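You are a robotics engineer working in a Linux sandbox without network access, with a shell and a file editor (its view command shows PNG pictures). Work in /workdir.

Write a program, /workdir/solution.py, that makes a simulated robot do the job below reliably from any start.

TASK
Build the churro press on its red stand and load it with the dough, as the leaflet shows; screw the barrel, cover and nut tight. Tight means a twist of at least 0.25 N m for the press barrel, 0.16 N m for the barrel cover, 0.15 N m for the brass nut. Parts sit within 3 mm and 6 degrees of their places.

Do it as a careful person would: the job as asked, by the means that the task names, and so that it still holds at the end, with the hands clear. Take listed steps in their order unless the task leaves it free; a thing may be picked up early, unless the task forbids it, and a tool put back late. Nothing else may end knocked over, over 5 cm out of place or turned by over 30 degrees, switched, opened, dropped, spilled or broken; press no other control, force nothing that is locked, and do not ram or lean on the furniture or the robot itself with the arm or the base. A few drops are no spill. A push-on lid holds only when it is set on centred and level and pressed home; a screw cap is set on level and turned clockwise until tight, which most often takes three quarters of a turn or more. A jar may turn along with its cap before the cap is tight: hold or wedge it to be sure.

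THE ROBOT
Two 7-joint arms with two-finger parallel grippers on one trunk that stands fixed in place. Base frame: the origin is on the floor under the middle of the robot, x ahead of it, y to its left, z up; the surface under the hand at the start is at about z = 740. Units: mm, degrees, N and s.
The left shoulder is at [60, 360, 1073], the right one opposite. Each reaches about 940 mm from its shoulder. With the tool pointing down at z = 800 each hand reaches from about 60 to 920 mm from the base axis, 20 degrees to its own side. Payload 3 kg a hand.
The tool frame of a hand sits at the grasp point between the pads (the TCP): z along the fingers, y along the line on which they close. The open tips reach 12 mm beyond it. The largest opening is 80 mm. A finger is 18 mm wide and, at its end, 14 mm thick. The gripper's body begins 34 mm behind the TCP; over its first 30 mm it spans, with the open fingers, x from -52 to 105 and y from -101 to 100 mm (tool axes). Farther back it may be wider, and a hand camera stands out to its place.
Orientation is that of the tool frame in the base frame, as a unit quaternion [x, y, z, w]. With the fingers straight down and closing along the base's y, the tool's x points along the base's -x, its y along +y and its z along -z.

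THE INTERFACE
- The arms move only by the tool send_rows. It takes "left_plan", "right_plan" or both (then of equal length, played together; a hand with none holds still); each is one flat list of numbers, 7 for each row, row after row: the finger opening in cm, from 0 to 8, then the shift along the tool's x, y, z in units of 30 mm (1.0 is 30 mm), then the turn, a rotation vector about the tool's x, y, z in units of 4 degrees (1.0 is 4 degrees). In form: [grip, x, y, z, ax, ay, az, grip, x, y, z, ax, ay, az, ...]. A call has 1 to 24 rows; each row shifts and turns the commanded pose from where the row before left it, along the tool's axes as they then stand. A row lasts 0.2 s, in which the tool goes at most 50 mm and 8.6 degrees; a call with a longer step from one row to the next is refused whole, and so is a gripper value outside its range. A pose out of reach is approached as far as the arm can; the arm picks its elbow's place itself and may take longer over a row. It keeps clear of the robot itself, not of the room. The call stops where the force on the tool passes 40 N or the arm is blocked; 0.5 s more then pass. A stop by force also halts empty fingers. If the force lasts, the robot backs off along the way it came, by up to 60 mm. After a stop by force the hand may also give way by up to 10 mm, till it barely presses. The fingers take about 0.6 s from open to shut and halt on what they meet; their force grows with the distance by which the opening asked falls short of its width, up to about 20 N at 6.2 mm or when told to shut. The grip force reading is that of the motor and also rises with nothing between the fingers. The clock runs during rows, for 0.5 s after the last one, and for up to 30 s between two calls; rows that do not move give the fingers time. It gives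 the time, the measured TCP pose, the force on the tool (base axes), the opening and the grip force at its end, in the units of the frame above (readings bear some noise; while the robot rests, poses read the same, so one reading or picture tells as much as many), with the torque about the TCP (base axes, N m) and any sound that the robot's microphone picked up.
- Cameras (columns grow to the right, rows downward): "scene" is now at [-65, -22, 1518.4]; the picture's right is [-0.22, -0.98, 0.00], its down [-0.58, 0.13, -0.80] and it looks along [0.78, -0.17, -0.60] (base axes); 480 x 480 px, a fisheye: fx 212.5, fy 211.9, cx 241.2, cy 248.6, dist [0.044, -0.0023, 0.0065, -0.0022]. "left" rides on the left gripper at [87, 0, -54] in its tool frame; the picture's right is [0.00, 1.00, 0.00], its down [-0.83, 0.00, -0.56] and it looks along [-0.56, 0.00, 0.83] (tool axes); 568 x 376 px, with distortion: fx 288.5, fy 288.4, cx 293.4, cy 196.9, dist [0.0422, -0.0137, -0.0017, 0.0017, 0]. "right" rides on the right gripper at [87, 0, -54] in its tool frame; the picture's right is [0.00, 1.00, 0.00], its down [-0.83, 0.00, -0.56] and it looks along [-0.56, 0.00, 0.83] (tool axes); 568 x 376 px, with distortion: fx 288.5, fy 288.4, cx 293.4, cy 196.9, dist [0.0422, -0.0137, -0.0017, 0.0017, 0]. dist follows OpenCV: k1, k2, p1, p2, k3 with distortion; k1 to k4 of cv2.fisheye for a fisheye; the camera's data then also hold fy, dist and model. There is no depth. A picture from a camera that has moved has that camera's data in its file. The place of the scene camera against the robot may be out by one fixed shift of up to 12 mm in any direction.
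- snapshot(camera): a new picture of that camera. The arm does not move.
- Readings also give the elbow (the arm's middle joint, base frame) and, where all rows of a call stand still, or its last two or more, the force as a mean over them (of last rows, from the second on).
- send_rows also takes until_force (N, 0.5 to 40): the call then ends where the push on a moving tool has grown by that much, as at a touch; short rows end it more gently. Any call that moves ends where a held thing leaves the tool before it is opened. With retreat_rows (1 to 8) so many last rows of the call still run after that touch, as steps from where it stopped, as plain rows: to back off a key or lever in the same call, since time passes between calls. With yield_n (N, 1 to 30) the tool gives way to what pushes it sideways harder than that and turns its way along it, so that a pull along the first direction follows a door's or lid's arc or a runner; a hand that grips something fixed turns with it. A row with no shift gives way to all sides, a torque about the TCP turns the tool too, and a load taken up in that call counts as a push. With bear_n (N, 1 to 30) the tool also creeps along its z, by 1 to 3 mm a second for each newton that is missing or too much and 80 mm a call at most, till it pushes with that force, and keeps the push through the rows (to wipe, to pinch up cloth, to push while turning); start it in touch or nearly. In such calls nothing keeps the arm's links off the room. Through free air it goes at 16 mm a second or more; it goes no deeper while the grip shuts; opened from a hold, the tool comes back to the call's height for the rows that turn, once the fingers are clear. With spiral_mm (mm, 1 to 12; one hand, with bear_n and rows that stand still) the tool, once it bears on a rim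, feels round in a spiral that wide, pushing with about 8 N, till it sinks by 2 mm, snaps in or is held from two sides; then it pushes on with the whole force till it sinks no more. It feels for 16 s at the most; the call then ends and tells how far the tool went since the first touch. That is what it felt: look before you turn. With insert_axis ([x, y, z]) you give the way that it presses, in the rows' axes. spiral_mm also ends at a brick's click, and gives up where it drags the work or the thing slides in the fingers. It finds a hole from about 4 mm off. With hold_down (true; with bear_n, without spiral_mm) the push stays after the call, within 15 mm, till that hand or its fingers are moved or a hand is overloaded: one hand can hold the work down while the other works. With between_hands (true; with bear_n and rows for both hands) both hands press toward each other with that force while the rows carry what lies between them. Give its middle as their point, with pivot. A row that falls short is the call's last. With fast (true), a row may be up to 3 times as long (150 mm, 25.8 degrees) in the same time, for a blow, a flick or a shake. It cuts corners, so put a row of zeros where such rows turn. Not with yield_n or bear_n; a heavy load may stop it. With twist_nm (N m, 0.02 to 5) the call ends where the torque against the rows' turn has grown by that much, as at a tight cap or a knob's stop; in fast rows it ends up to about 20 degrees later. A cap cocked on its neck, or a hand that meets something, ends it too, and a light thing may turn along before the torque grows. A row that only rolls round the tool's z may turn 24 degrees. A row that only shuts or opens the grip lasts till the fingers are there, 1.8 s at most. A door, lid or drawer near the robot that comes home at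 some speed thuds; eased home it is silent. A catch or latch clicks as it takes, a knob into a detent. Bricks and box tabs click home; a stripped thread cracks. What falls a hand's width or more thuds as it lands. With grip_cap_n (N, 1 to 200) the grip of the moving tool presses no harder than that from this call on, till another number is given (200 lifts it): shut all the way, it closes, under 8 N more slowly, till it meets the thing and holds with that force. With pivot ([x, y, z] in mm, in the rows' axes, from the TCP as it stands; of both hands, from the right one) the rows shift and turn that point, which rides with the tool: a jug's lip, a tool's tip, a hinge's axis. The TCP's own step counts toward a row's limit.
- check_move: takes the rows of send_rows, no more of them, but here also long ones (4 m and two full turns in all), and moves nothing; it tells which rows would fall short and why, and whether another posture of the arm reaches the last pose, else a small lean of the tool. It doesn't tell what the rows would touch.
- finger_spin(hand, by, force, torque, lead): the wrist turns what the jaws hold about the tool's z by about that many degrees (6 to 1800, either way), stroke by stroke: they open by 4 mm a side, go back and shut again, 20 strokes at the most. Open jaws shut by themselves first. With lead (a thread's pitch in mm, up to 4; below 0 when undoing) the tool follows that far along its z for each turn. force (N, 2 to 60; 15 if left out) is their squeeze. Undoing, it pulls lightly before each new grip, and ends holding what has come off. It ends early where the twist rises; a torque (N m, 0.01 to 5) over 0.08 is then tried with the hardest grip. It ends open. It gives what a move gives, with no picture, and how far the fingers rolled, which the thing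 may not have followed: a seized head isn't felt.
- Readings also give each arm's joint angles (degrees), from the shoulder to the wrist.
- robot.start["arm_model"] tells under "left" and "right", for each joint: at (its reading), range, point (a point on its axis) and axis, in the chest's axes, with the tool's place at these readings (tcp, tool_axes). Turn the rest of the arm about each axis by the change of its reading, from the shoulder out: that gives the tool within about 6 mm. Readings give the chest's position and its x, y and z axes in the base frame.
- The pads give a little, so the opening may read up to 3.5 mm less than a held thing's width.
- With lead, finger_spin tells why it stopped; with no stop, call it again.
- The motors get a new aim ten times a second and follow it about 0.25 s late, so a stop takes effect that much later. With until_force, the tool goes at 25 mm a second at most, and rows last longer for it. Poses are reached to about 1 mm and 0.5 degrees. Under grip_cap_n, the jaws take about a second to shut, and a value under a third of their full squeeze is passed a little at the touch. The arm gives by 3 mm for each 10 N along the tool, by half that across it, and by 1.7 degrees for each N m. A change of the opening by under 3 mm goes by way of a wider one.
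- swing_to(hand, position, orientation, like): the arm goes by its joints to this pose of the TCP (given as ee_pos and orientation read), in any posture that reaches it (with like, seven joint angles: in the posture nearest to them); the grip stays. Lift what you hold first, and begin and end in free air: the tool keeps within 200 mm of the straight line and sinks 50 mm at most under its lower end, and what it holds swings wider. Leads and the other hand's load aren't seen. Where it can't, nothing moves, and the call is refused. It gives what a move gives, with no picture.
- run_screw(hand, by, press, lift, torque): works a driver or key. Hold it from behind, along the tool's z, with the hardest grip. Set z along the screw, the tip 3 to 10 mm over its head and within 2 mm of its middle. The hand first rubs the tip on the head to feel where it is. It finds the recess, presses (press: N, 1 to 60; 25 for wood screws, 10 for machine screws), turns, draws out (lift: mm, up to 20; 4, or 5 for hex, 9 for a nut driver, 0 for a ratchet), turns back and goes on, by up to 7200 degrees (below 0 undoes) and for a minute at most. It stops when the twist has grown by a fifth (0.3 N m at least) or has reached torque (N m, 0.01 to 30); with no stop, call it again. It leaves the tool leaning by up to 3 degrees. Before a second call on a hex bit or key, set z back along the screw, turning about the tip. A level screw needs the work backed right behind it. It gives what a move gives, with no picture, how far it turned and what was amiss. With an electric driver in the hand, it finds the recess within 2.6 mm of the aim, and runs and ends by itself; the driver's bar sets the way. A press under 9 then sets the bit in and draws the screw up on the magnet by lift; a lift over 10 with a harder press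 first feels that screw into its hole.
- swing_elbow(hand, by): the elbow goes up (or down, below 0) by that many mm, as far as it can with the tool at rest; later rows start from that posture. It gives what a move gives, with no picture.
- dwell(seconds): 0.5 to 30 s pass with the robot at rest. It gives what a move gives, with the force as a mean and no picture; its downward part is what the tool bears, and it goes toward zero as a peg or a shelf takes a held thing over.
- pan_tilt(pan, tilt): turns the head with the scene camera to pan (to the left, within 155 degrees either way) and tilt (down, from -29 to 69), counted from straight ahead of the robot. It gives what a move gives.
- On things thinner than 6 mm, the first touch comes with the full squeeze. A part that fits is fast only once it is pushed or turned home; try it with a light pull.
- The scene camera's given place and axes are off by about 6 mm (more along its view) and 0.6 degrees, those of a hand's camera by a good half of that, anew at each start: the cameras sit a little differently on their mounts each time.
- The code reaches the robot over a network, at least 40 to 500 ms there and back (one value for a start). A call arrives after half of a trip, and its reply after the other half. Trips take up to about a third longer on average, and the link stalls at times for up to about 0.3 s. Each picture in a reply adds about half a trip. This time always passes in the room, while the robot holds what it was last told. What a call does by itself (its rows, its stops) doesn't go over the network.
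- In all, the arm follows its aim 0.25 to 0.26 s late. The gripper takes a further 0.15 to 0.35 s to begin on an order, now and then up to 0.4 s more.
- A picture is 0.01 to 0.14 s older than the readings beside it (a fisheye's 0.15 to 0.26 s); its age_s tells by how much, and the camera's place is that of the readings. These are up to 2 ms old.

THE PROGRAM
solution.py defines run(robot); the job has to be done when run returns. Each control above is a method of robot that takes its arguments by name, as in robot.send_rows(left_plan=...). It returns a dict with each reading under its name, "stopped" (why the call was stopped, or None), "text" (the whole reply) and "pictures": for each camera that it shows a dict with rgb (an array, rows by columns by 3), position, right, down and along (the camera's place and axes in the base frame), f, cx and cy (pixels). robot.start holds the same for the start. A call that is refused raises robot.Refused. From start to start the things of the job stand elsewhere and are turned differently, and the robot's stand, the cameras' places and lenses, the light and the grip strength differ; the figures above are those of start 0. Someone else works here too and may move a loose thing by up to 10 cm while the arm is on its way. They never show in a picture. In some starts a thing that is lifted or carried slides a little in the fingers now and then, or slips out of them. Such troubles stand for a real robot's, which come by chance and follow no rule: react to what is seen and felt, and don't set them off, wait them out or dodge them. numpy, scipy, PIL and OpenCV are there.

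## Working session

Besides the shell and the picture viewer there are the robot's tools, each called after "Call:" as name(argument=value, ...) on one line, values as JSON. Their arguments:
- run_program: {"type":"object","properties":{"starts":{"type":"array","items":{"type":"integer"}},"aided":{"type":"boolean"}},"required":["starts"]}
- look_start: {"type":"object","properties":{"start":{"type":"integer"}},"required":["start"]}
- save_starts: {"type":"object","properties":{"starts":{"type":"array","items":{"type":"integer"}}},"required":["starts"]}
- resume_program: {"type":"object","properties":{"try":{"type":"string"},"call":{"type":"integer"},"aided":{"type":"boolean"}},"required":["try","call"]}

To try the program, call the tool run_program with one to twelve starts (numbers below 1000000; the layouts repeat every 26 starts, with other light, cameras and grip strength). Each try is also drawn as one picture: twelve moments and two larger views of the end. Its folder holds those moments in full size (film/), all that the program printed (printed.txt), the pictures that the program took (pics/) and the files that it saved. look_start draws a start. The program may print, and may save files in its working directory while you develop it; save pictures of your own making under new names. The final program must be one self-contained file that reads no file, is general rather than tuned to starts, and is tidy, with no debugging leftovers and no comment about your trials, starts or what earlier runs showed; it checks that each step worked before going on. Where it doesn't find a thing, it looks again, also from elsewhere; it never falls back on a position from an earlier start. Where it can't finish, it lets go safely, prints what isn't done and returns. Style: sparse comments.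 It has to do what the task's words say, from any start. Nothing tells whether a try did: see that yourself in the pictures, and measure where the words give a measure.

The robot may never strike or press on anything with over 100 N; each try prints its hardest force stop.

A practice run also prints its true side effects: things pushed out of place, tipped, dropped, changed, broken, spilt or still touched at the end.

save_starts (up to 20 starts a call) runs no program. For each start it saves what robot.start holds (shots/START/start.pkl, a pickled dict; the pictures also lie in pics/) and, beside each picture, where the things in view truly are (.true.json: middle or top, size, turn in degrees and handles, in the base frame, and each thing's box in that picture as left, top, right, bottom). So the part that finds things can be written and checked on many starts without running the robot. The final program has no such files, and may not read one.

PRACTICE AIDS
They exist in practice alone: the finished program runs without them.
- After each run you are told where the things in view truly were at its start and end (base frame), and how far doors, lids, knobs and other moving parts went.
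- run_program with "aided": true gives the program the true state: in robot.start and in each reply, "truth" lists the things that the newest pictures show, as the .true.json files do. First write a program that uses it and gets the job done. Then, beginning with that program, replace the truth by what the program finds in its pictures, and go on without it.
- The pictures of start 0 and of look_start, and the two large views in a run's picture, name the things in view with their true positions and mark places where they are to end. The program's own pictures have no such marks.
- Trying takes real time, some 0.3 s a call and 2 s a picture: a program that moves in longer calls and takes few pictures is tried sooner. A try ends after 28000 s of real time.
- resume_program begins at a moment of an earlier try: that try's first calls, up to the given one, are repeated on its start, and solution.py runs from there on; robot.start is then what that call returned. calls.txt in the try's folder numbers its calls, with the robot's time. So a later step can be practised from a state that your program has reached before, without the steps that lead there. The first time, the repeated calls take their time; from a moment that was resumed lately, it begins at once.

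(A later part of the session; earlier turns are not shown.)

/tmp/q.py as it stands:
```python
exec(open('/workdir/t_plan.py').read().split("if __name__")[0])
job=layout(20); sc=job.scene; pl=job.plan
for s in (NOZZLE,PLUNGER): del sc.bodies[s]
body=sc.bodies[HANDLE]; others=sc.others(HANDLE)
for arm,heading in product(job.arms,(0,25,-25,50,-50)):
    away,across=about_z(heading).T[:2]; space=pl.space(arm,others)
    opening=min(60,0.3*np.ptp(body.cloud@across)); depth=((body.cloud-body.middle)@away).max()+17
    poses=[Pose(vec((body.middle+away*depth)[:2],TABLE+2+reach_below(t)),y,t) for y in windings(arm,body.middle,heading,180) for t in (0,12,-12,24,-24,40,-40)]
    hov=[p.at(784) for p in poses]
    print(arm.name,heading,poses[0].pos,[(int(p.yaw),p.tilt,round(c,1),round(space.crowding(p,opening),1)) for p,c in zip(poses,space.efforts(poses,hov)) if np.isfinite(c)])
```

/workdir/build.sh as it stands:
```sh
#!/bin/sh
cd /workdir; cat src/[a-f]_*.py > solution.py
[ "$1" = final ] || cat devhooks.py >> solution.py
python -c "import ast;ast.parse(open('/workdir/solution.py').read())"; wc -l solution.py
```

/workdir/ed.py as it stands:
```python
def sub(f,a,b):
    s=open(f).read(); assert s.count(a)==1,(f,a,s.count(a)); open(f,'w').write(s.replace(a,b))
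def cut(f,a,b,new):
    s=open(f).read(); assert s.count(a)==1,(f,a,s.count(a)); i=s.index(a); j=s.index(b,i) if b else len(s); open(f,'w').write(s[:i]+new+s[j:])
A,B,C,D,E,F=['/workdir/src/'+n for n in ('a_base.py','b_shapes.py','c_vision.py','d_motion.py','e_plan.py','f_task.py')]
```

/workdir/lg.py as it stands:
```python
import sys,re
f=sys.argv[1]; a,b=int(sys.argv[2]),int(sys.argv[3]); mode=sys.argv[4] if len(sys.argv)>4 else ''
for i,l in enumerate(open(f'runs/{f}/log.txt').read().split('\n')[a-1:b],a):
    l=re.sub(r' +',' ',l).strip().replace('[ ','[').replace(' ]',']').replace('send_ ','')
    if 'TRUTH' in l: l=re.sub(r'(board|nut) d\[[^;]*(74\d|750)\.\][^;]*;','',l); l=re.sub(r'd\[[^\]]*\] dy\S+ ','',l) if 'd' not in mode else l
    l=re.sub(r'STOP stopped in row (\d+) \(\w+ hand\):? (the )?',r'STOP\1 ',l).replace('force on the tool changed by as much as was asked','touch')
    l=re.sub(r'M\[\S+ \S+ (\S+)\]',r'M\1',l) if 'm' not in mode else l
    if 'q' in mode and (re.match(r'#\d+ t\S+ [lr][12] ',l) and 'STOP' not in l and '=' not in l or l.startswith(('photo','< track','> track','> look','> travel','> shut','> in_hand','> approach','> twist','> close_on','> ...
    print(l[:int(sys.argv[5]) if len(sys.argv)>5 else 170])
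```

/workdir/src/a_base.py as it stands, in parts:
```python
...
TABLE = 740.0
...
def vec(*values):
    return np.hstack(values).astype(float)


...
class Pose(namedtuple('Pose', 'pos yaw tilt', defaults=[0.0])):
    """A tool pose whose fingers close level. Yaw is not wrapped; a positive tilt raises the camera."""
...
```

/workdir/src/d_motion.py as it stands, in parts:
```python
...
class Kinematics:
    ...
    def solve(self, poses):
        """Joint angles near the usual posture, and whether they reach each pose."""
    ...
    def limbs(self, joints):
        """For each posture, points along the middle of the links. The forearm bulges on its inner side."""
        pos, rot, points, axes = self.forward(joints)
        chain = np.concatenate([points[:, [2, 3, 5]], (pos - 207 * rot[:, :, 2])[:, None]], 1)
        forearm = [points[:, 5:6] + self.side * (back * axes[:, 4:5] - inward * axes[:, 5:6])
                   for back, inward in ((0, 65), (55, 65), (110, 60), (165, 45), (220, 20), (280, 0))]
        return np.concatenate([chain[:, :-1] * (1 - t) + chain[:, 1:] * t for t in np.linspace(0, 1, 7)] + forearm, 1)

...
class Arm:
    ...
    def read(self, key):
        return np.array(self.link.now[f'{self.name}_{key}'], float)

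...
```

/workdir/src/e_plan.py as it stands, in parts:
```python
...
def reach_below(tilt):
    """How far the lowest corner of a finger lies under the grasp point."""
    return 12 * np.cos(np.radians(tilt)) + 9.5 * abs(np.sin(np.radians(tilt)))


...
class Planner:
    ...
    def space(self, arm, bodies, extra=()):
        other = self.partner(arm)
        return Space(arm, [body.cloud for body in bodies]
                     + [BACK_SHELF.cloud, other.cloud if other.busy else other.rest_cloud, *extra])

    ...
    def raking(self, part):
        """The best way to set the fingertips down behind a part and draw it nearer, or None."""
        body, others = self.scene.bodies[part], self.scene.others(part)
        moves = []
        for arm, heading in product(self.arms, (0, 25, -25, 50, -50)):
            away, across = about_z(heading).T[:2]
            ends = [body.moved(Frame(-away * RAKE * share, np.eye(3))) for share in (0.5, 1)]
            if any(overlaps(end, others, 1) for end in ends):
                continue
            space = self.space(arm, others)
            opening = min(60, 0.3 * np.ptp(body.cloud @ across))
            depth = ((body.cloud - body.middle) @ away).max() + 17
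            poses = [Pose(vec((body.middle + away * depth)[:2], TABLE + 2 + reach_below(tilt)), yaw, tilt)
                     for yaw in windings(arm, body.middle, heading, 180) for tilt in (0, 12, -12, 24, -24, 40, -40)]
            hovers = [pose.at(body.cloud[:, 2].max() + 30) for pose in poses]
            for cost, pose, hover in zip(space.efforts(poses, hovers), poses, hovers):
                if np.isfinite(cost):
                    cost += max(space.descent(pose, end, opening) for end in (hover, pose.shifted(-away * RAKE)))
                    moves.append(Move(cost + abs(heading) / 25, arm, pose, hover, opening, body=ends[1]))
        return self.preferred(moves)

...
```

```bash
cd /workdir && cat >> /tmp/q.py <<'EOF'
arm=job.arms[1]; space=pl.space(arm,others)
for x in (834,865):
  for y in (0,180,25,205):
    poses=[Pose(vec(x,-52,TABLE+2+reach_below(t)),y,t) for t in (0,12,-12,24,-24,40,-40,55,-55)]
    j,r=arm.kin.solve(poses); g=space.tall.query(arm.kin.limbs(j))[0].min(1)-68
    print(x,y,[(p.tilt,int(a),int(b[3]),int(b[5]),int(b[6]),int(c)) for p,a,b,c in zip(poses,r,j,g)])
EOF
python /tmp/q.py | sed 's/np.float64//g' | tail -8
```

```text
834 0 [(0, 0, 36, 79, 21, -4), (12, 0, 36, 120, 19, -12), (-12, 0, 36, 53, 25, 82), (24, 0, 36, 154, 20, -31), (-24, 1, 58, 28, 32, 52), (40, 0, 36, 168, 24, -32), (-40, 1, 68, 6, 42, 4), (55, 0, 36, 173, 41, -20), (-55, 1, 70, -7, 41, -14)]
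834 180 [(0, 0, 36, 79, -158, -4), (12, 0, 36, 53, -154, 82), (-12, 0, 36, 120, -160, -12), (24, 1, 58, 28, -147, 52), (-24, 0, 36, 154, -159, -31), (40, 1, 68, 6, -137, 4), (-40, 0, 36, 168, -155, -32), (55, 1, 70, -7, -138, -14), (-55, 0, 36, 173, -138, -20)]
834 25 [(0, 0, 36, 79, -3, -4), (12, 0, 36, 123, -4, -12), (-12, 1, 37, 50, -2, 103), (24, 0, 36, 156, -7, -20), (-24, 1, 60, 24, -3, 68), (40, 0, 36, 171, -10, -20), (-40, 1, 70, 0, -5, 22), (55, 0, 36, 173, -23, -19), (-55, 1, 69, -19, -6, -1)]
834 205 [(0, 0, 36, 79, -183, -4), (12, 1, 37, 50, -182, 103), (-12, 0, 36, 123, -184, -12), (24, 1, 60, 24, -183, 68), (-24, 0, 36, 156, -187, -20), (40, 1, 70, 0, -185, 22), (-40, 0, 36, 171, -190, -20), (55, 1, 69, -19, -186, -1), (-55, 0, 36, 173, -203, -19)]
865 0 [(0, 0, 36, 94, 20, 0), (12, 0, 36, 138, 18, -17), (-12, 0, 36, 64, 23, 0), (24, 0, 36, 151, 19, -30), (-24, 0, 36, 40, 28, 50), (40, 0, 36, 172, 24, -34), (-40, 1, 54, 13, 41, 20), (55, 0, 36, 173, 46, -20), (-55, 1, 57, -2, 48, -4)]
865 180 [(0, 0, 36, 94, -159, 0), (12, 0, 36, 64, -156, 0), (-12, 0, 36, 138, -161, -17), (24, 0, 36, 40, -151, 50), (-24, 0, 36, 151, -160, -30), (40, 1, 54, 13, -138, 20), (-40, 0, 36, 172, -155, -34), (55, 1, 57, -2, -131, -4), (-55, 0, 36, 173, -133, -20)]
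865 25 [(0, 0, 36, 94, -4, 0), (12, 0, 36, 139, -6, -10), (-12, 0, 36, 63, -4, 4), (24, 0, 36, 153, -7, -11), (-24, 1, 37, 35, -4, 87), (40, 0, 36, 173, -12, -9), (-40, 1, 56, 6, -6, 38), (55, 0, 36, 173, -32, -6), (-55, 1, 56, -12, -8, 10)]
865 205 [(0, 0, 36, 94, -184, 0), (12, 0, 36, 63, -184, 4), (-12, 0, 36, 139, -186, -10), (24, 1, 37, 35, -184, 87), (-24, 0, 36, 153, -187, -11), (40, 1, 56, 6, -186, 38), (-40, 0, 36, 173, -192, -9), (55, 1, 56, -12, -188, 10), (-55, 0, 36, 173, -203, -6)]
```

```bash
cd /workdir && python - <<'EOF'
exec(open('ed.py').read())
sub(E,"for tilt in (0, 12, -12, 24, -24, 40, -40)]","for tilt in range(-40, 41, 8)]")
sub(E,"@ away).max() + 17","@ away).max() + 16")
EOF
export OMP_NUM_THREADS=1 OPENBLAS_NUM_THREADS=1; python t_plan.py 20; ./build.sh
```

```text
20  shut-in [blocker nozzle] [blocker plunger] [rake right Pose(pos=array([864. , -52. , 757.2]), yaw=np.float64(180.0), tilt=32) c1.4] [aside handle r0] col:l noz:l rin:l bar:l~r280 dou:l plu:r cov:r/t50(2.5)~r290 han:l nut:r~r280 help l -105 t-90 c0.5 19s
1911 solution.py
```

Call:
run_program(starts=[24,2,20,12,15,5], aided=true)

```text
start 24: the program ran to its end; ended at 762 s after 346 calls; force stops 0; side effects: none; picture: runs/024_start24/film.png
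truly, at the start (base frame, mm): press stand middle [558.0, -16.0, 772.0], turned -86.0 degrees; nozzle collar middle [604.0, 267.0, 753.0], turned 66.0 degrees; star nozzle middle [510.0, 144.0, 747.0], turned 56.0 degrees; sealing ring middle [428.0, 322.0, 743.0], turned 64.0 degrees; dough roll middle [772.0, 268.0, 781.0], turned -139.0 degrees; press plunger middle [685.0, 41.0, 808.0], turned 148.0 degrees; wooden handle middle [671.0, -302.0, 747.0], turned 122.0 degrees; press barrel middle [695.0, 473.0, 797.0], turned -167.0 degrees; barrel cover middle [775.0, -22.0, 752.0], turned -33.0 degrees; brass nut middle [764.0, -419.0, 750.0], turned -78.0 degrees; dough board middle [765.0, 313.0, 746.0], turned -88.0 degrees; churro press leaflet middle [957.0, -11.0, 873.0], turned -93.0 degrees
truly, at the end (base frame, mm): press stand middle [558.0, -16.0, 772.0], turned -86.0 degrees; nozzle collar middle [558.0, -15.0, 799.0], turned -87.0 degrees; sealing ring middle [558.0, -15.0, 801.0], turned 63.0 degrees; press plunger middle [559.0, -15.0, 948.0], turned -85.0 degrees; wooden handle middle [559.0, -16.0, 995.0], turned -87.0 degrees; press barrel middle [558.0, -15.0, 861.0], turned 1.0 degrees; barrel cover middle [558.0, -15.0, 921.0], turned -111.0 degrees; brass nut middle [559.0, -15.0, 1011.0], turned -27.0 degrees
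The press is built, loaded and screwed tight.
t=762 calls=346 cpu=60

start 2: the program ran to its end; ended at 821 s after 389 calls; force stops 0; side effects: none; picture: runs/024_start2/film.png
truly, at the start (base frame, mm): press stand middle [487.0, -185.0, 772.0], turned 78.0 degrees; nozzle collar middle [664.0, 4.0, 753.0], turned 7.0 degrees; star nozzle middle [547.0, 36.0, 747.0], turned 123.0 degrees; sealing ring middle [568.0, 174.0, 743.0], turned 164.0 degrees; dough roll middle [540.0, -44.0, 769.0], turned 31.0 degrees; press plunger middle [800.0, 9.0, 808.0], turned 107.0 degrees; wooden handle middle [632.0, -288.0, 747.0], turned 141.0 degrees; press barrel middle [748.0, -189.0, 797.0], turned 154.0 degrees; barrel cover middle [688.0, -511.0, 752.0], turned -67.0 degrees; brass nut middle [511.0, -312.0, 750.0], turned 46.0 degrees; dough board middle [710.0, 170.0, 746.0], turned -90.0 degrees; churro press leaflet middle [960.0, -67.0, 873.0], turned -87.0 degrees
truly, at the end (base frame, mm): press stand middle [487.0, -185.0, 772.0], turned 78.0 degrees; nozzle collar middle [487.0, -186.0, 799.0], turned 77.0 degrees; sealing ring middle [488.0, -186.0, 801.0], turned 160.0 degrees; press plunger middle [488.0, -186.0, 948.0], turned 165.0 degrees; wooden handle middle [488.0, -186.0, 995.0], turned -102.0 degrees; press barrel middle [487.0, -186.0, 861.0], turned -53.0 degrees; barrel cover middle [487.0, -186.0, 921.0], turned 22.0 degrees; brass nut middle [488.0, -186.0, 1011.0], turned 31.0 degrees
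The press is built, loaded and screwed tight.
t=821 calls=389 cpu=73

start 20: the program ran to its end; ended at 979 s after 475 calls; force stops 0; side effects: none; picture: runs/024_start20/film.png
truly, at the start (base frame, mm): press stand middle [547.0, -41.0, 772.0], turned -141.0 degrees; nozzle collar middle [619.0, 237.0, 753.0], turned -93.0 degrees; star nozzle middle [754.0, -17.0, 747.0], turned -83.0 degrees; sealing ring middle [477.0, 417.0, 743.0], turned 40.0 degrees; dough roll middle [765.0, 348.0, 781.0], turned -29.0 degrees; press plunger middle [723.0, -95.0, 808.0], turned 1.0 degrees; wooden handle middle [834.0, -52.0, 747.0], turned -92.0 degrees; press barrel middle [720.0, 144.0, 797.0], turned -16.0 degrees; barrel cover middle [648.0, -253.0, 752.0], turned 147.0 degrees; brass nut middle [503.0, -284.0, 750.0], turned 52.0 degrees; dough board middle [775.0, 306.0, 746.0], turned -104.0 degrees
truly, at the end (base frame, mm): press stand middle [547.0, -41.0, 772.0], turned -141.0 degrees; nozzle collar middle [546.0, -41.0, 799.0], turned -142.0 degrees; sealing ring middle [546.0, -42.0, 801.0], turned 15.0 degrees; dough roll middle [549.0, -42.0, 851.0], turned -53.0 degrees; press plunger middle [546.0, -41.0, 948.0], turned 40.0 degrees; wooden handle middle [546.0, -41.0, 995.0], turned 38.0 degrees; press barrel middle [546.0, -42.0, 861.0], turned 127.0 degrees; barrel cover middle [546.0, -42.0, 921.0], turned 8.0 degrees; brass nut middle [546.0, -41.0, 1011.0], turned -12.0 degrees
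nozzle collar: the right hand finds no clear way
dough: the dough is not where it was
The press is built, loaded and screwed tight.
t=979 calls=475 cpu=81

start 12: the program ran to its end; ended at 1246 s after 613 calls; force stops 0; side effects: none; picture: runs/024_start12/film.png
truly, at the start (base frame, mm): press stand middle [610.0, 23.0, 772.0], turned -92.0 degrees; nozzle collar middle [711.0, 193.0, 753.0], turned -6.0 degrees; star nozzle middle [478.0, 116.0, 747.0], turned -120.0 degrees; sealing ring middle [496.0, 358.0, 743.0], turned 83.0 degrees; dough roll middle [886.0, 346.0, 761.0], turned -68.0 degrees; press plunger middle [604.0, -129.0, 808.0], turned -56.0 degrees; wooden handle middle [809.0, -174.0, 747.0], turned -59.0 degrees; press barrel middle [617.0, 319.0, 797.0], turned -161.0 degrees; barrel cover middle [783.0, 99.0, 752.0], turned -152.0 degrees; brass nut middle [793.0, -49.0, 750.0], turned -176.0 degrees
truly, at the end (base frame, mm): press stand middle [610.0, 23.0, 772.0], turned -92.0 degrees; nozzle collar middle [610.0, 23.0, 799.0], turned -93.0 degrees; sealing ring middle [609.0, 22.0, 801.0], turned 107.0 degrees; press plunger middle [610.0, 22.0, 948.0], turned -5.0 degrees; wooden handle middle [610.0, 22.0, 995.0], turned -92.0 degrees; press barrel middle [610.0, 23.0, 861.0], turned -53.0 degrees; barrel cover middle [610.0, 23.0, 921.0], turned 20.0 degrees; brass nut middle [610.0, 22.0, 1011.0], turned -157.0 degrees
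star nozzle: the star nozzle does not show in its place
star nozzle: the star nozzle does not show in its place
press barrel: the press barrel does not go into its place
dough: the dough slipped out of the fingers
dough: the dough is not where it was
barrel cover: the barrel cover slipped out of the fingers
brass nut: the brass nut slipped out of the fingers
The press is built, loaded and screwed tight.
t=1246 calls=613 cpu=89

start 15: the program ran to its end; ended at 555 s after 305 calls; force stops 1, the hardest at 40 N; side effects: none; picture: runs/024_start15/film.png
truly, at the start (base frame, mm): press stand middle [586.0, -36.0, 772.0], turned -148.0 degrees; nozzle collar middle [481.0, 145.0, 753.0], turned 6.0 degrees; star nozzle middle [506.0, 404.0, 747.0], turned 64.0 degrees; sealing ring middle [666.0, 477.0, 743.0], turned -83.0 degrees; dough roll middle [707.0, 484.0, 773.0], turned -168.0 degrees; press plunger middle [767.0, -94.0, 808.0], turned 175.0 degrees; wooden handle middle [601.0, -254.0, 747.0], turned -72.0 degrees; press barrel middle [738.0, 241.0, 797.0], turned 168.0 degrees; barrel cover middle [662.0, 110.0, 752.0], turned 82.0 degrees; brass nut middle [701.0, -255.0, 750.0], turned 37.0 degrees; dough board middle [710.0, 370.0, 746.0], turned -90.0 degrees
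truly, at the end (base frame, mm): press stand middle [586.0, -36.0, 772.0], turned -148.0 degrees; nozzle collar middle [585.0, -36.0, 799.0], turned 32.0 degrees; sealing ring middle [585.0, -36.0, 801.0], turned -55.0 degrees; press plunger middle [767.0, -94.0, 808.0], turned 175.0 degrees; wooden handle middle [601.0, -254.0, 747.0], turned -72.0 degrees; press barrel middle [585.0, -36.0, 861.0], turned -142.0 degrees; barrel cover middle [662.0, 110.0, 752.0], turned 82.0 degrees; brass nut middle [701.0, -255.0, 750.0], turned 37.0 degrees
dough: the right arm was held up: stopped in row 1 (right hand): the force on the tool passed its limit at 40 N (the readings are from after the stop); the commanded pose is now the measured one
dough: the dough is not where it was
dough: not found: dough
dough: no hand can get at the dough
dough: no hand can get at the dough
dough: no hand can get at the dough
gave up on this step: dough. Not done: dough, plunger, barrel cover, handle, brass nut
t=555 calls=305 cpu=69

start 5: the program ran to its end; ended at 851 s after 415 calls; force stops 0; side effects: none; picture: runs/024_start5/film.png
truly, at the start (base frame, mm): press stand middle [752.0, 11.0, 772.0], turned -114.0 degrees; nozzle collar middle [563.0, 102.0, 753.0], turned -50.0 degrees; star nozzle middle [405.0, 120.0, 747.0], turned 24.0 degrees; sealing ring middle [678.0, 478.0, 743.0], turned 143.0 degrees; dough roll middle [478.0, 444.0, 769.0], turned 53.0 degrees; press plunger middle [771.0, -138.0, 808.0], turned 116.0 degrees; wooden handle middle [714.0, -285.0, 747.0], turned -59.0 degrees; press barrel middle [546.0, 293.0, 797.0], turned 64.0 degrees; barrel cover middle [512.0, -142.0, 752.0], turned 33.0 degrees; brass nut middle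 [656.0, -380.0, 750.0], turned 11.0 degrees; dough board middle [660.0, 320.0, 746.0], turned -90.0 degrees
truly, at the end (base frame, mm): press stand middle [752.0, 11.0, 772.0], turned -114.0 degrees; nozzle collar middle [651.0, 0.0, 770.0], turned 159.0 degrees; sealing ring middle [651.0, -1.0, 770.0], turned -22.0 degrees; press plunger middle [594.0, -145.0, 769.0], turned 158.0 degrees; wooden handle middle [575.0, -192.0, 766.0], turned 158.0 degrees; press barrel middle [628.0, -57.0, 770.0], turned 159.0 degrees; barrel cover middle [607.0, -113.0, 770.0], turned 159.0 degrees; brass nut middle [568.0, -210.0, 766.0], turned 153.0 degrees
brass nut: the fingers closed on 0 mm instead of on the handle
brass nut: the fingers closed on 0 mm instead of on the brass nut
brass nut: the fingers closed on 0 mm instead of on the brass nut
brass nut: the fingers closed on 0 mm instead of on the brass nut
brass nut: the fingers closed on 0 mm instead of on the brass nut
brass nut: the fingers closed on 0 mm instead of on the brass nut
gave up on this step: brass nut. Not done: brass nut
t=851 calls=415 cpu=62
```

```bash
cd /workdir; n=$(grep -n "step brass nut" runs/024_start5/log.txt | head -1 | cut -d: -f1); python lg.py 024_start5 $n $((n+150)) x 200 | grep -v -e "^[<>] regrip" -e "^> shut" -e "^< stroke False"
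```

```text
> step brass nut
> mount brass nut
> take brass nut
> approach brass nut
> travel right ([655.8 -378.3 792.2] y105.0 t-12.0)
#310 t636.8 r18 ([656.9 -380.4 794.5] y105.4 t-11.8) F[0.2 0.2 -0.5] M-0.01 w49.5
#311 t637.6 swing r ([656.1 -378.4 792.] y104.8 t-11.8) F[-0.4 -0.3 0.1] M0.01 w49.5 j [-9. 35. 5. 112. 14. 37. -120.]
> look right brass nut
photo #312 right j [-9. 35. 5. 112. 14. 37. -120.]
> track brass nut
< track True
TRUTH roll T[752. 14. 851.] y43 t0; handle T[752. 11. 995.] y110 t0; 
< approach Move(0.8 right ([655.6 -378.6 757.2] y105.0 t-12.0) o49 None)
> close_on Move(0.8 right ([655.6 -378.6 757.2] y105.0 t-12.0) o49 None) <brass nut [655.6 -378.6 749.] y-0 l0.0>
#313 t639.0 r1 ([656.3 -378.5 792.2] y104.8 t-11.8) F[0.1 0.4 0.] M0.00 w49.5
#314 t641.2 r8 ([655.9 -378.6 756.2] y104.8 t-11.8) F[-0.3 0.2 -1.] M0.02 w49.5 until_force=7
#315 t643.0 r1 ([655.8 -378.5 756.1] y104.8 t-11.8) F[-0.2 0.6 -0.2] M0.01 w25.3
#316 t644.6 r5 ([655.7 -379.1 791.4] y104.8 t-11.8) F[-0.5 0.1 -0.8] M-0.04 w25.3
< take right
> insert right
> approach stand
> travel right ([751.1 10.5 1051.6] y110.0 t-11.8)
#317 t650.6 r23 ([752.7 11.6 1051.1] y109.9 t-11.9) F[-0.5 0.4 -1.3] M0.01 w25.3
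#318 t651.4 swing r ([751.1 11. 1052.4] y109.9 t-11.9) F[0. -0.1 0.1] M0.02 w25.3 j [20. 54. 14. 41. 1. 84. -82.]
> look right stand
photo #319 right j [20. 54. 14. 41. 1. 84. -82.]
> track_press
< track_press True
TRUTH roll T[752. 14. 851.] y43 t0; handle T[752. 11. 995.] y110 t0;
< approach Move(0.5 right ([751. 10.6 1023.9] y110.0 t-11.8) o38 -50)
> lower Move(0.5 right ([751. 10.6 1023.9] y110.0 t-11.8) o38 -50)
#320 t652.5 r1 ([750.4 10.4 1040.8] y109.9 t-11.9) F[0.2 -0.6 -1.5] M0.00 w25.3
#321 t655.8 r14 ([751.3 11. 1024.1] y109.9 t-11.8) F[0. 0. -0.2] M0.01 w25.3 until_force=4 STOP14 touch; the commanded pose now
#322 t657.1 r4 ([751.7 10.6 1024.1] y110.0 t-12.0) F[0.9 1.5 0.2] M-0.02 w25.3 until_force=4 STOP4 touch; the commanded pose now l
< lower True
#323 t657.9 r1 ([752.2 10.7 1024.3] y109.8 t-11.7) F[0.2 1.2 0.] M0.01 w25.3
> stroke right brass nut -50
#324 t663.0 r23 ([752.1 10.3 1023.9] y-49.7 t-11.7) F[1.8 1.8 1.1] M0.00 w25.3 twist_nm=0.23
> tighten_nut
> screw brass nut 1.89e+03
> grip_to_turn brass nut 30
> clear_press
> let_go right 38.3 1.06e+03
#325 t665.6 r6 ([751.1 9.9 1060.] y-49.6 t-11.7) F[-0.2 -0.3 -1.2] M0.01 w38.2
> travel left ([751.1 10.5 1047.] y60.0 t-0.0)
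#326 t669.5 r16 ([453.2 -520.7 1104.1] y0.0 t0.1) F[0.5 0.1 0.8] M0.01 w38.2
#327 t670.9 swing r ([449.6 -520.1 1099.6] y-0.1 t0.1) F[-0.5 0.5 -0.1] M-0.01 w38.2 j [5. -26. -24. 138. -12. 66. -12.]
#328 t672.2 swing r ([450.1 -519.8 1100.] y-0.1 t0.1) F[1.3 0.7 -0.3] M-0.02 w38.2 j [-15. -23. -7. 138. -3. 65. -20.]
#329 t676.4 l17 ([752.7 11.2 1049.9] y60.3 t0.1) F[-0.2 0.1 -0.1] M-0.04 w38.7
#330 t677.5 swing l ([750.7 10.3 1046.8] y60.2 t-0.0) F[-0.4 -1.3 -0.5] M-0.01 w38.7 j [24. 50. 7. 46. -5. 84. 89.]
> look left stand
photo #331 left j [24. 50. 7. 46. -5. 84. 89.]
> track_press
< track_press True
TRUTH roll T[752. 14. 851.] y42 t0; handle T[751. 10. 995.] y105 t0; nut T[751. 10. 1017.] y-144 t0;
> close_on Move(0.7 left ([751.3 10.6 1019.2] y60.0 t-0.0) o38 -210) <brass nut [751.3 10.6 1011.] y66 l0.0>
#332 t678.6 l1 ([751. 10.7 1047.] y60.2 t0.1) F[0.2 0.1 0.1] M-0.01 w38.7
#333 t680.6 l7 ([751.9 10.9 1019.6] y60.2 t0.1) F[0. 0.5 -0.1] M0.02 w38.7 until_force=7
#334 t681.7 l1 ([751.9 11. 1018.2] y60.2 t0.1) F[-0.7 1.1 -0.3] M-0.02 w23.6
< grip_to_turn Move(0.7 left ([751.3 10.6 1019.2] y60.0 t-0.0) o38 -210)
> stroke left brass nut -210
#335 t686.7 l18 ([751.8 10.7 1018.6] y-210.0 t-0.1) F[-0.2 0.7 0.1] M0.02 w23.6 twist_nm=0.23
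#336 t691.0 l17 ([752.3 11. 1019.9] y60.0 t0.2) F[-0.2 -0.2 -1.6] M-0.02 w38.6
#337 t691.8 swing l ([752.2 11. 1019.9] y59.7 t0.2) F[0.5 -0.4 -2.5] M0.01 w38.6 j [25. 50. 4. 50. -3. 80. 88.]
#338 t693.0 l1 ([751.8 11. 1019.7] y59.7 t0.1) F[-0.6 0.3 0.8] M-0.02 w23.9
> stroke left brass nut -210
#339 t697.2 l18 ([750.8 10.4 1018.8] y-210.0 t-0.2) F[0. -1.3 -0.6] M0.00 w23.8 twist_nm=0.23
#340 t701.5 l17 ([751.4 10.2 1020.1] y60.0 t-0.0) F[1.1 0.1 -1.9] M-0.02 w38.8
#341 t702.7 l1 ([751.2 10.4 1020.5] y60.0 t-0.2) F[0.5 0.3 0.2] M0.01 w23.8
> stroke left brass nut -210
#342 t706.9 l18 ([751.1 10.1 1019.] y-210.0 t0.1) F[0.5 -0.5 -0.3] M0.00 w23.7 twist_nm=0.23
#343 t711.0 l17 ([751.7 10.5 1019.9] y60.1 t-0.0) F[0.7 0. -2.7] M-0.03 w38.7
#344 t712.2 l1 ([751.5 10.8 1020.] y60.1 t0.2) F[0.5 0.5 0.7] M0.03 w23.7
> stroke left brass nut -210
#345 t716.4 l18 ([751.8 11.2 1018.6] y-209.9 t-0.2) F[-0.6 -1.8 1.2] M0.01 w23.7 twist_nm=0.23
#346 t720.5 l17 ([752.2 10.7 1020.4] y60.2 t0.1) F[0.1 1. -1.5] M0.01 w38.6
#347 t721.3 swing l ([751.6 10.5 1019.5] y60.0 t0.1) F[0.5 0.2 -1.9] M0.02 w38.6 j [25. 50. 4. 51. -4. 80. 88.]
#348 t722.5 l1 ([751.2 10.7 1019.3] y60.0 t-0.1) F[-0.9 0.1 0.] M0.04 w23.7
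> stroke left brass nut -210
#349 t726.7 l18 ([751.2 10.3 1018.1] y-210.1 t-0.1) F[-0.6 -0.7 -0.2] M0.01 w23.7 twist_nm=0.23
#350 t731.0 l17 ([752.2 10.7 1020.2] y59.9 t-0.1) F[0.8 -0.1 -1.2] M0.01 w38.6
#351 t731.8 swing l ([751.4 10.6 1019.4] y59.7 t-0.1) F[0.4 0.4 -2.1] M0.01 w38.6 j [26. 49. 2. 51. -2. 79. 87.]
#352 t733.0 l1 ([751.3 10.7 1019.9] y59.7 t-0.3) F[0.1 0.3 0.6] M0.03 w23.8
> stroke left brass nut -210
#353 t737.2 l18 ([751.2 10.2 1017.7] y-210.1 t-0.1) F[0.4 -0.2 -0.2] M-0.03 w23.8 twist_nm=0.23
#354 t741.5 l17 ([751.4 11. 1020.3] y59.9 t-0.0) F[0.5 0.3 -2.3] M-0.01 w38.7
#355 t742.3 swing l ([751.6 10.9 1019.9] y60.0 t0.1) F[0.6 -0.4 -1.8] M-0.01 w38.7 j [25. 50. 3. 51. -2. 80. 88.]
#356 t743.5 l1 ([751.8 10.9 1019.5] y60.0 t-0.1) F[-0.7 0.2 0.] M0.00 w23.5
> stroke left brass nut -210
#357 t747.6 l18 ([751.7 10.5 1018.9] y-210.0 t-0.2) F[0.3 -0.4 -0.2] M0.01 w23.5 twist_nm=0.23
< screw [left False]
> turn_handle 65.8 6
> grip_to_turn brass nut
#358 t756.1 l17 ([751.4 10.6 1019.3] y60.2 t-0.0) F[0.1 -0.6 -1.9] M0.00 w38.4
#359 t757.2 l1 ([751.4 10.7 1019.4] y60.1 t-0.1) F[-0.9 1.3 0.] M-0.02 w23.6
< grip_to_turn Move(0.8 left ([751.3 10.6 1019.2] y60.0 t-0.0) o38 -210)
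photo #360 left j [25. 50. 4. 51. -3. 79. 88.]
> handle_on_press
< handle_on_press <handle [753.8 10. 995.2] y149 l0.0>
#361 t761.0 l14 ([751.7 11. 1020.] y-23.4 t0.1) F[0.3 0.9 -0.3] M0.02 w23.6
photo #362 left j [19. 50. 15. 50. -12. 80. 8.]
> handle_on_press
< handle_on_press <handle [753.8 11.2 995.2] y67 l0.0>
> clear_press
> let_go left 36.6 1.06e+03
#363 t763.4 l6 ([751.4 11.1 1059.3] y-23.9 t-0.1) F[-0.1 -1.2 -1.2] M0.01 w36.6
> travel right ([731.7 -35.4 1045.] y67.0 t-90.0)
#364 t769.6 l16 ([450.5 520.7 1100.9] y-0.0 t-0.1) F[0.3 0.2 -0.8] M-0.01 w36.6 heard: thud
#365 t770.5 swing l ([450.6 519.6 1099.8] y-0.0 t-0.2) F[0.5 -0.3 0.4] M0.02 w36.6 j [-17. -23. -5. 138. -2. 65. -21.]
#366 t775.3 r21 ([731.8 -35.5 1045.9] y66.9 t-89.9) F[-0.3 -0.3 0.5] M0.04 w48.0
#367 t776.7 swing r ([731.6 -35.7 1045.6] y66.8 t-90.1) F[-0.2 -0.7 0.4] M0.03 w48.0 j [21. 28. -5. 105. 121. 64. -139.]
#368 t778.2 swing r ([731.5 -35.2 1045.6] y66.6 t-90.2) F[-0.4 -0.1 0.4] M0.01 w48.0 j [4. 29. 14. 104. 116. 58. -142.]
> close_on Move(1.4 right ([731.7 -35.4 995.] y67.0 t-90.0) o48 None) <handle [753.8 11.2 995.2] y67 l0.0>
#369 t778.9 r1 ([731.5 -35.1 1045.6] y66.8 t-90.2) F[0.1 -0.3 -0.6] M0.00 w48.0
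#370 t781.9 r12 ([731.7 -34.6 994.9] y66.8 t-90.2) F[0.1 0.2 0.1] M0.01 w48.0 until_force=7
#371 t783.5 r1 ([731.7 -34.6 995.] y66.8 t-90.2) F[0.3 0.5 0.1] M0.00 w0.2
! shut the fingers closed on 0 mm instead of on the handle
! close_on the fingers closed on 0 mm instead of on the handle
! tighten_nut the fingers closed on 0 mm instead of on the handle
! step the fingers closed on 0 mm instead of on the handle
> free_hands
> let_go right 13.2 1.06e+03
#372 t785.8 r7 ([733. -36.2 1060.1] y66.9 t-90.2) F[-0.5 0.6 -1.1] M0.00 w13.1
> step brass nut
> tighten_nut
> screw brass nut 1.89e+03
```

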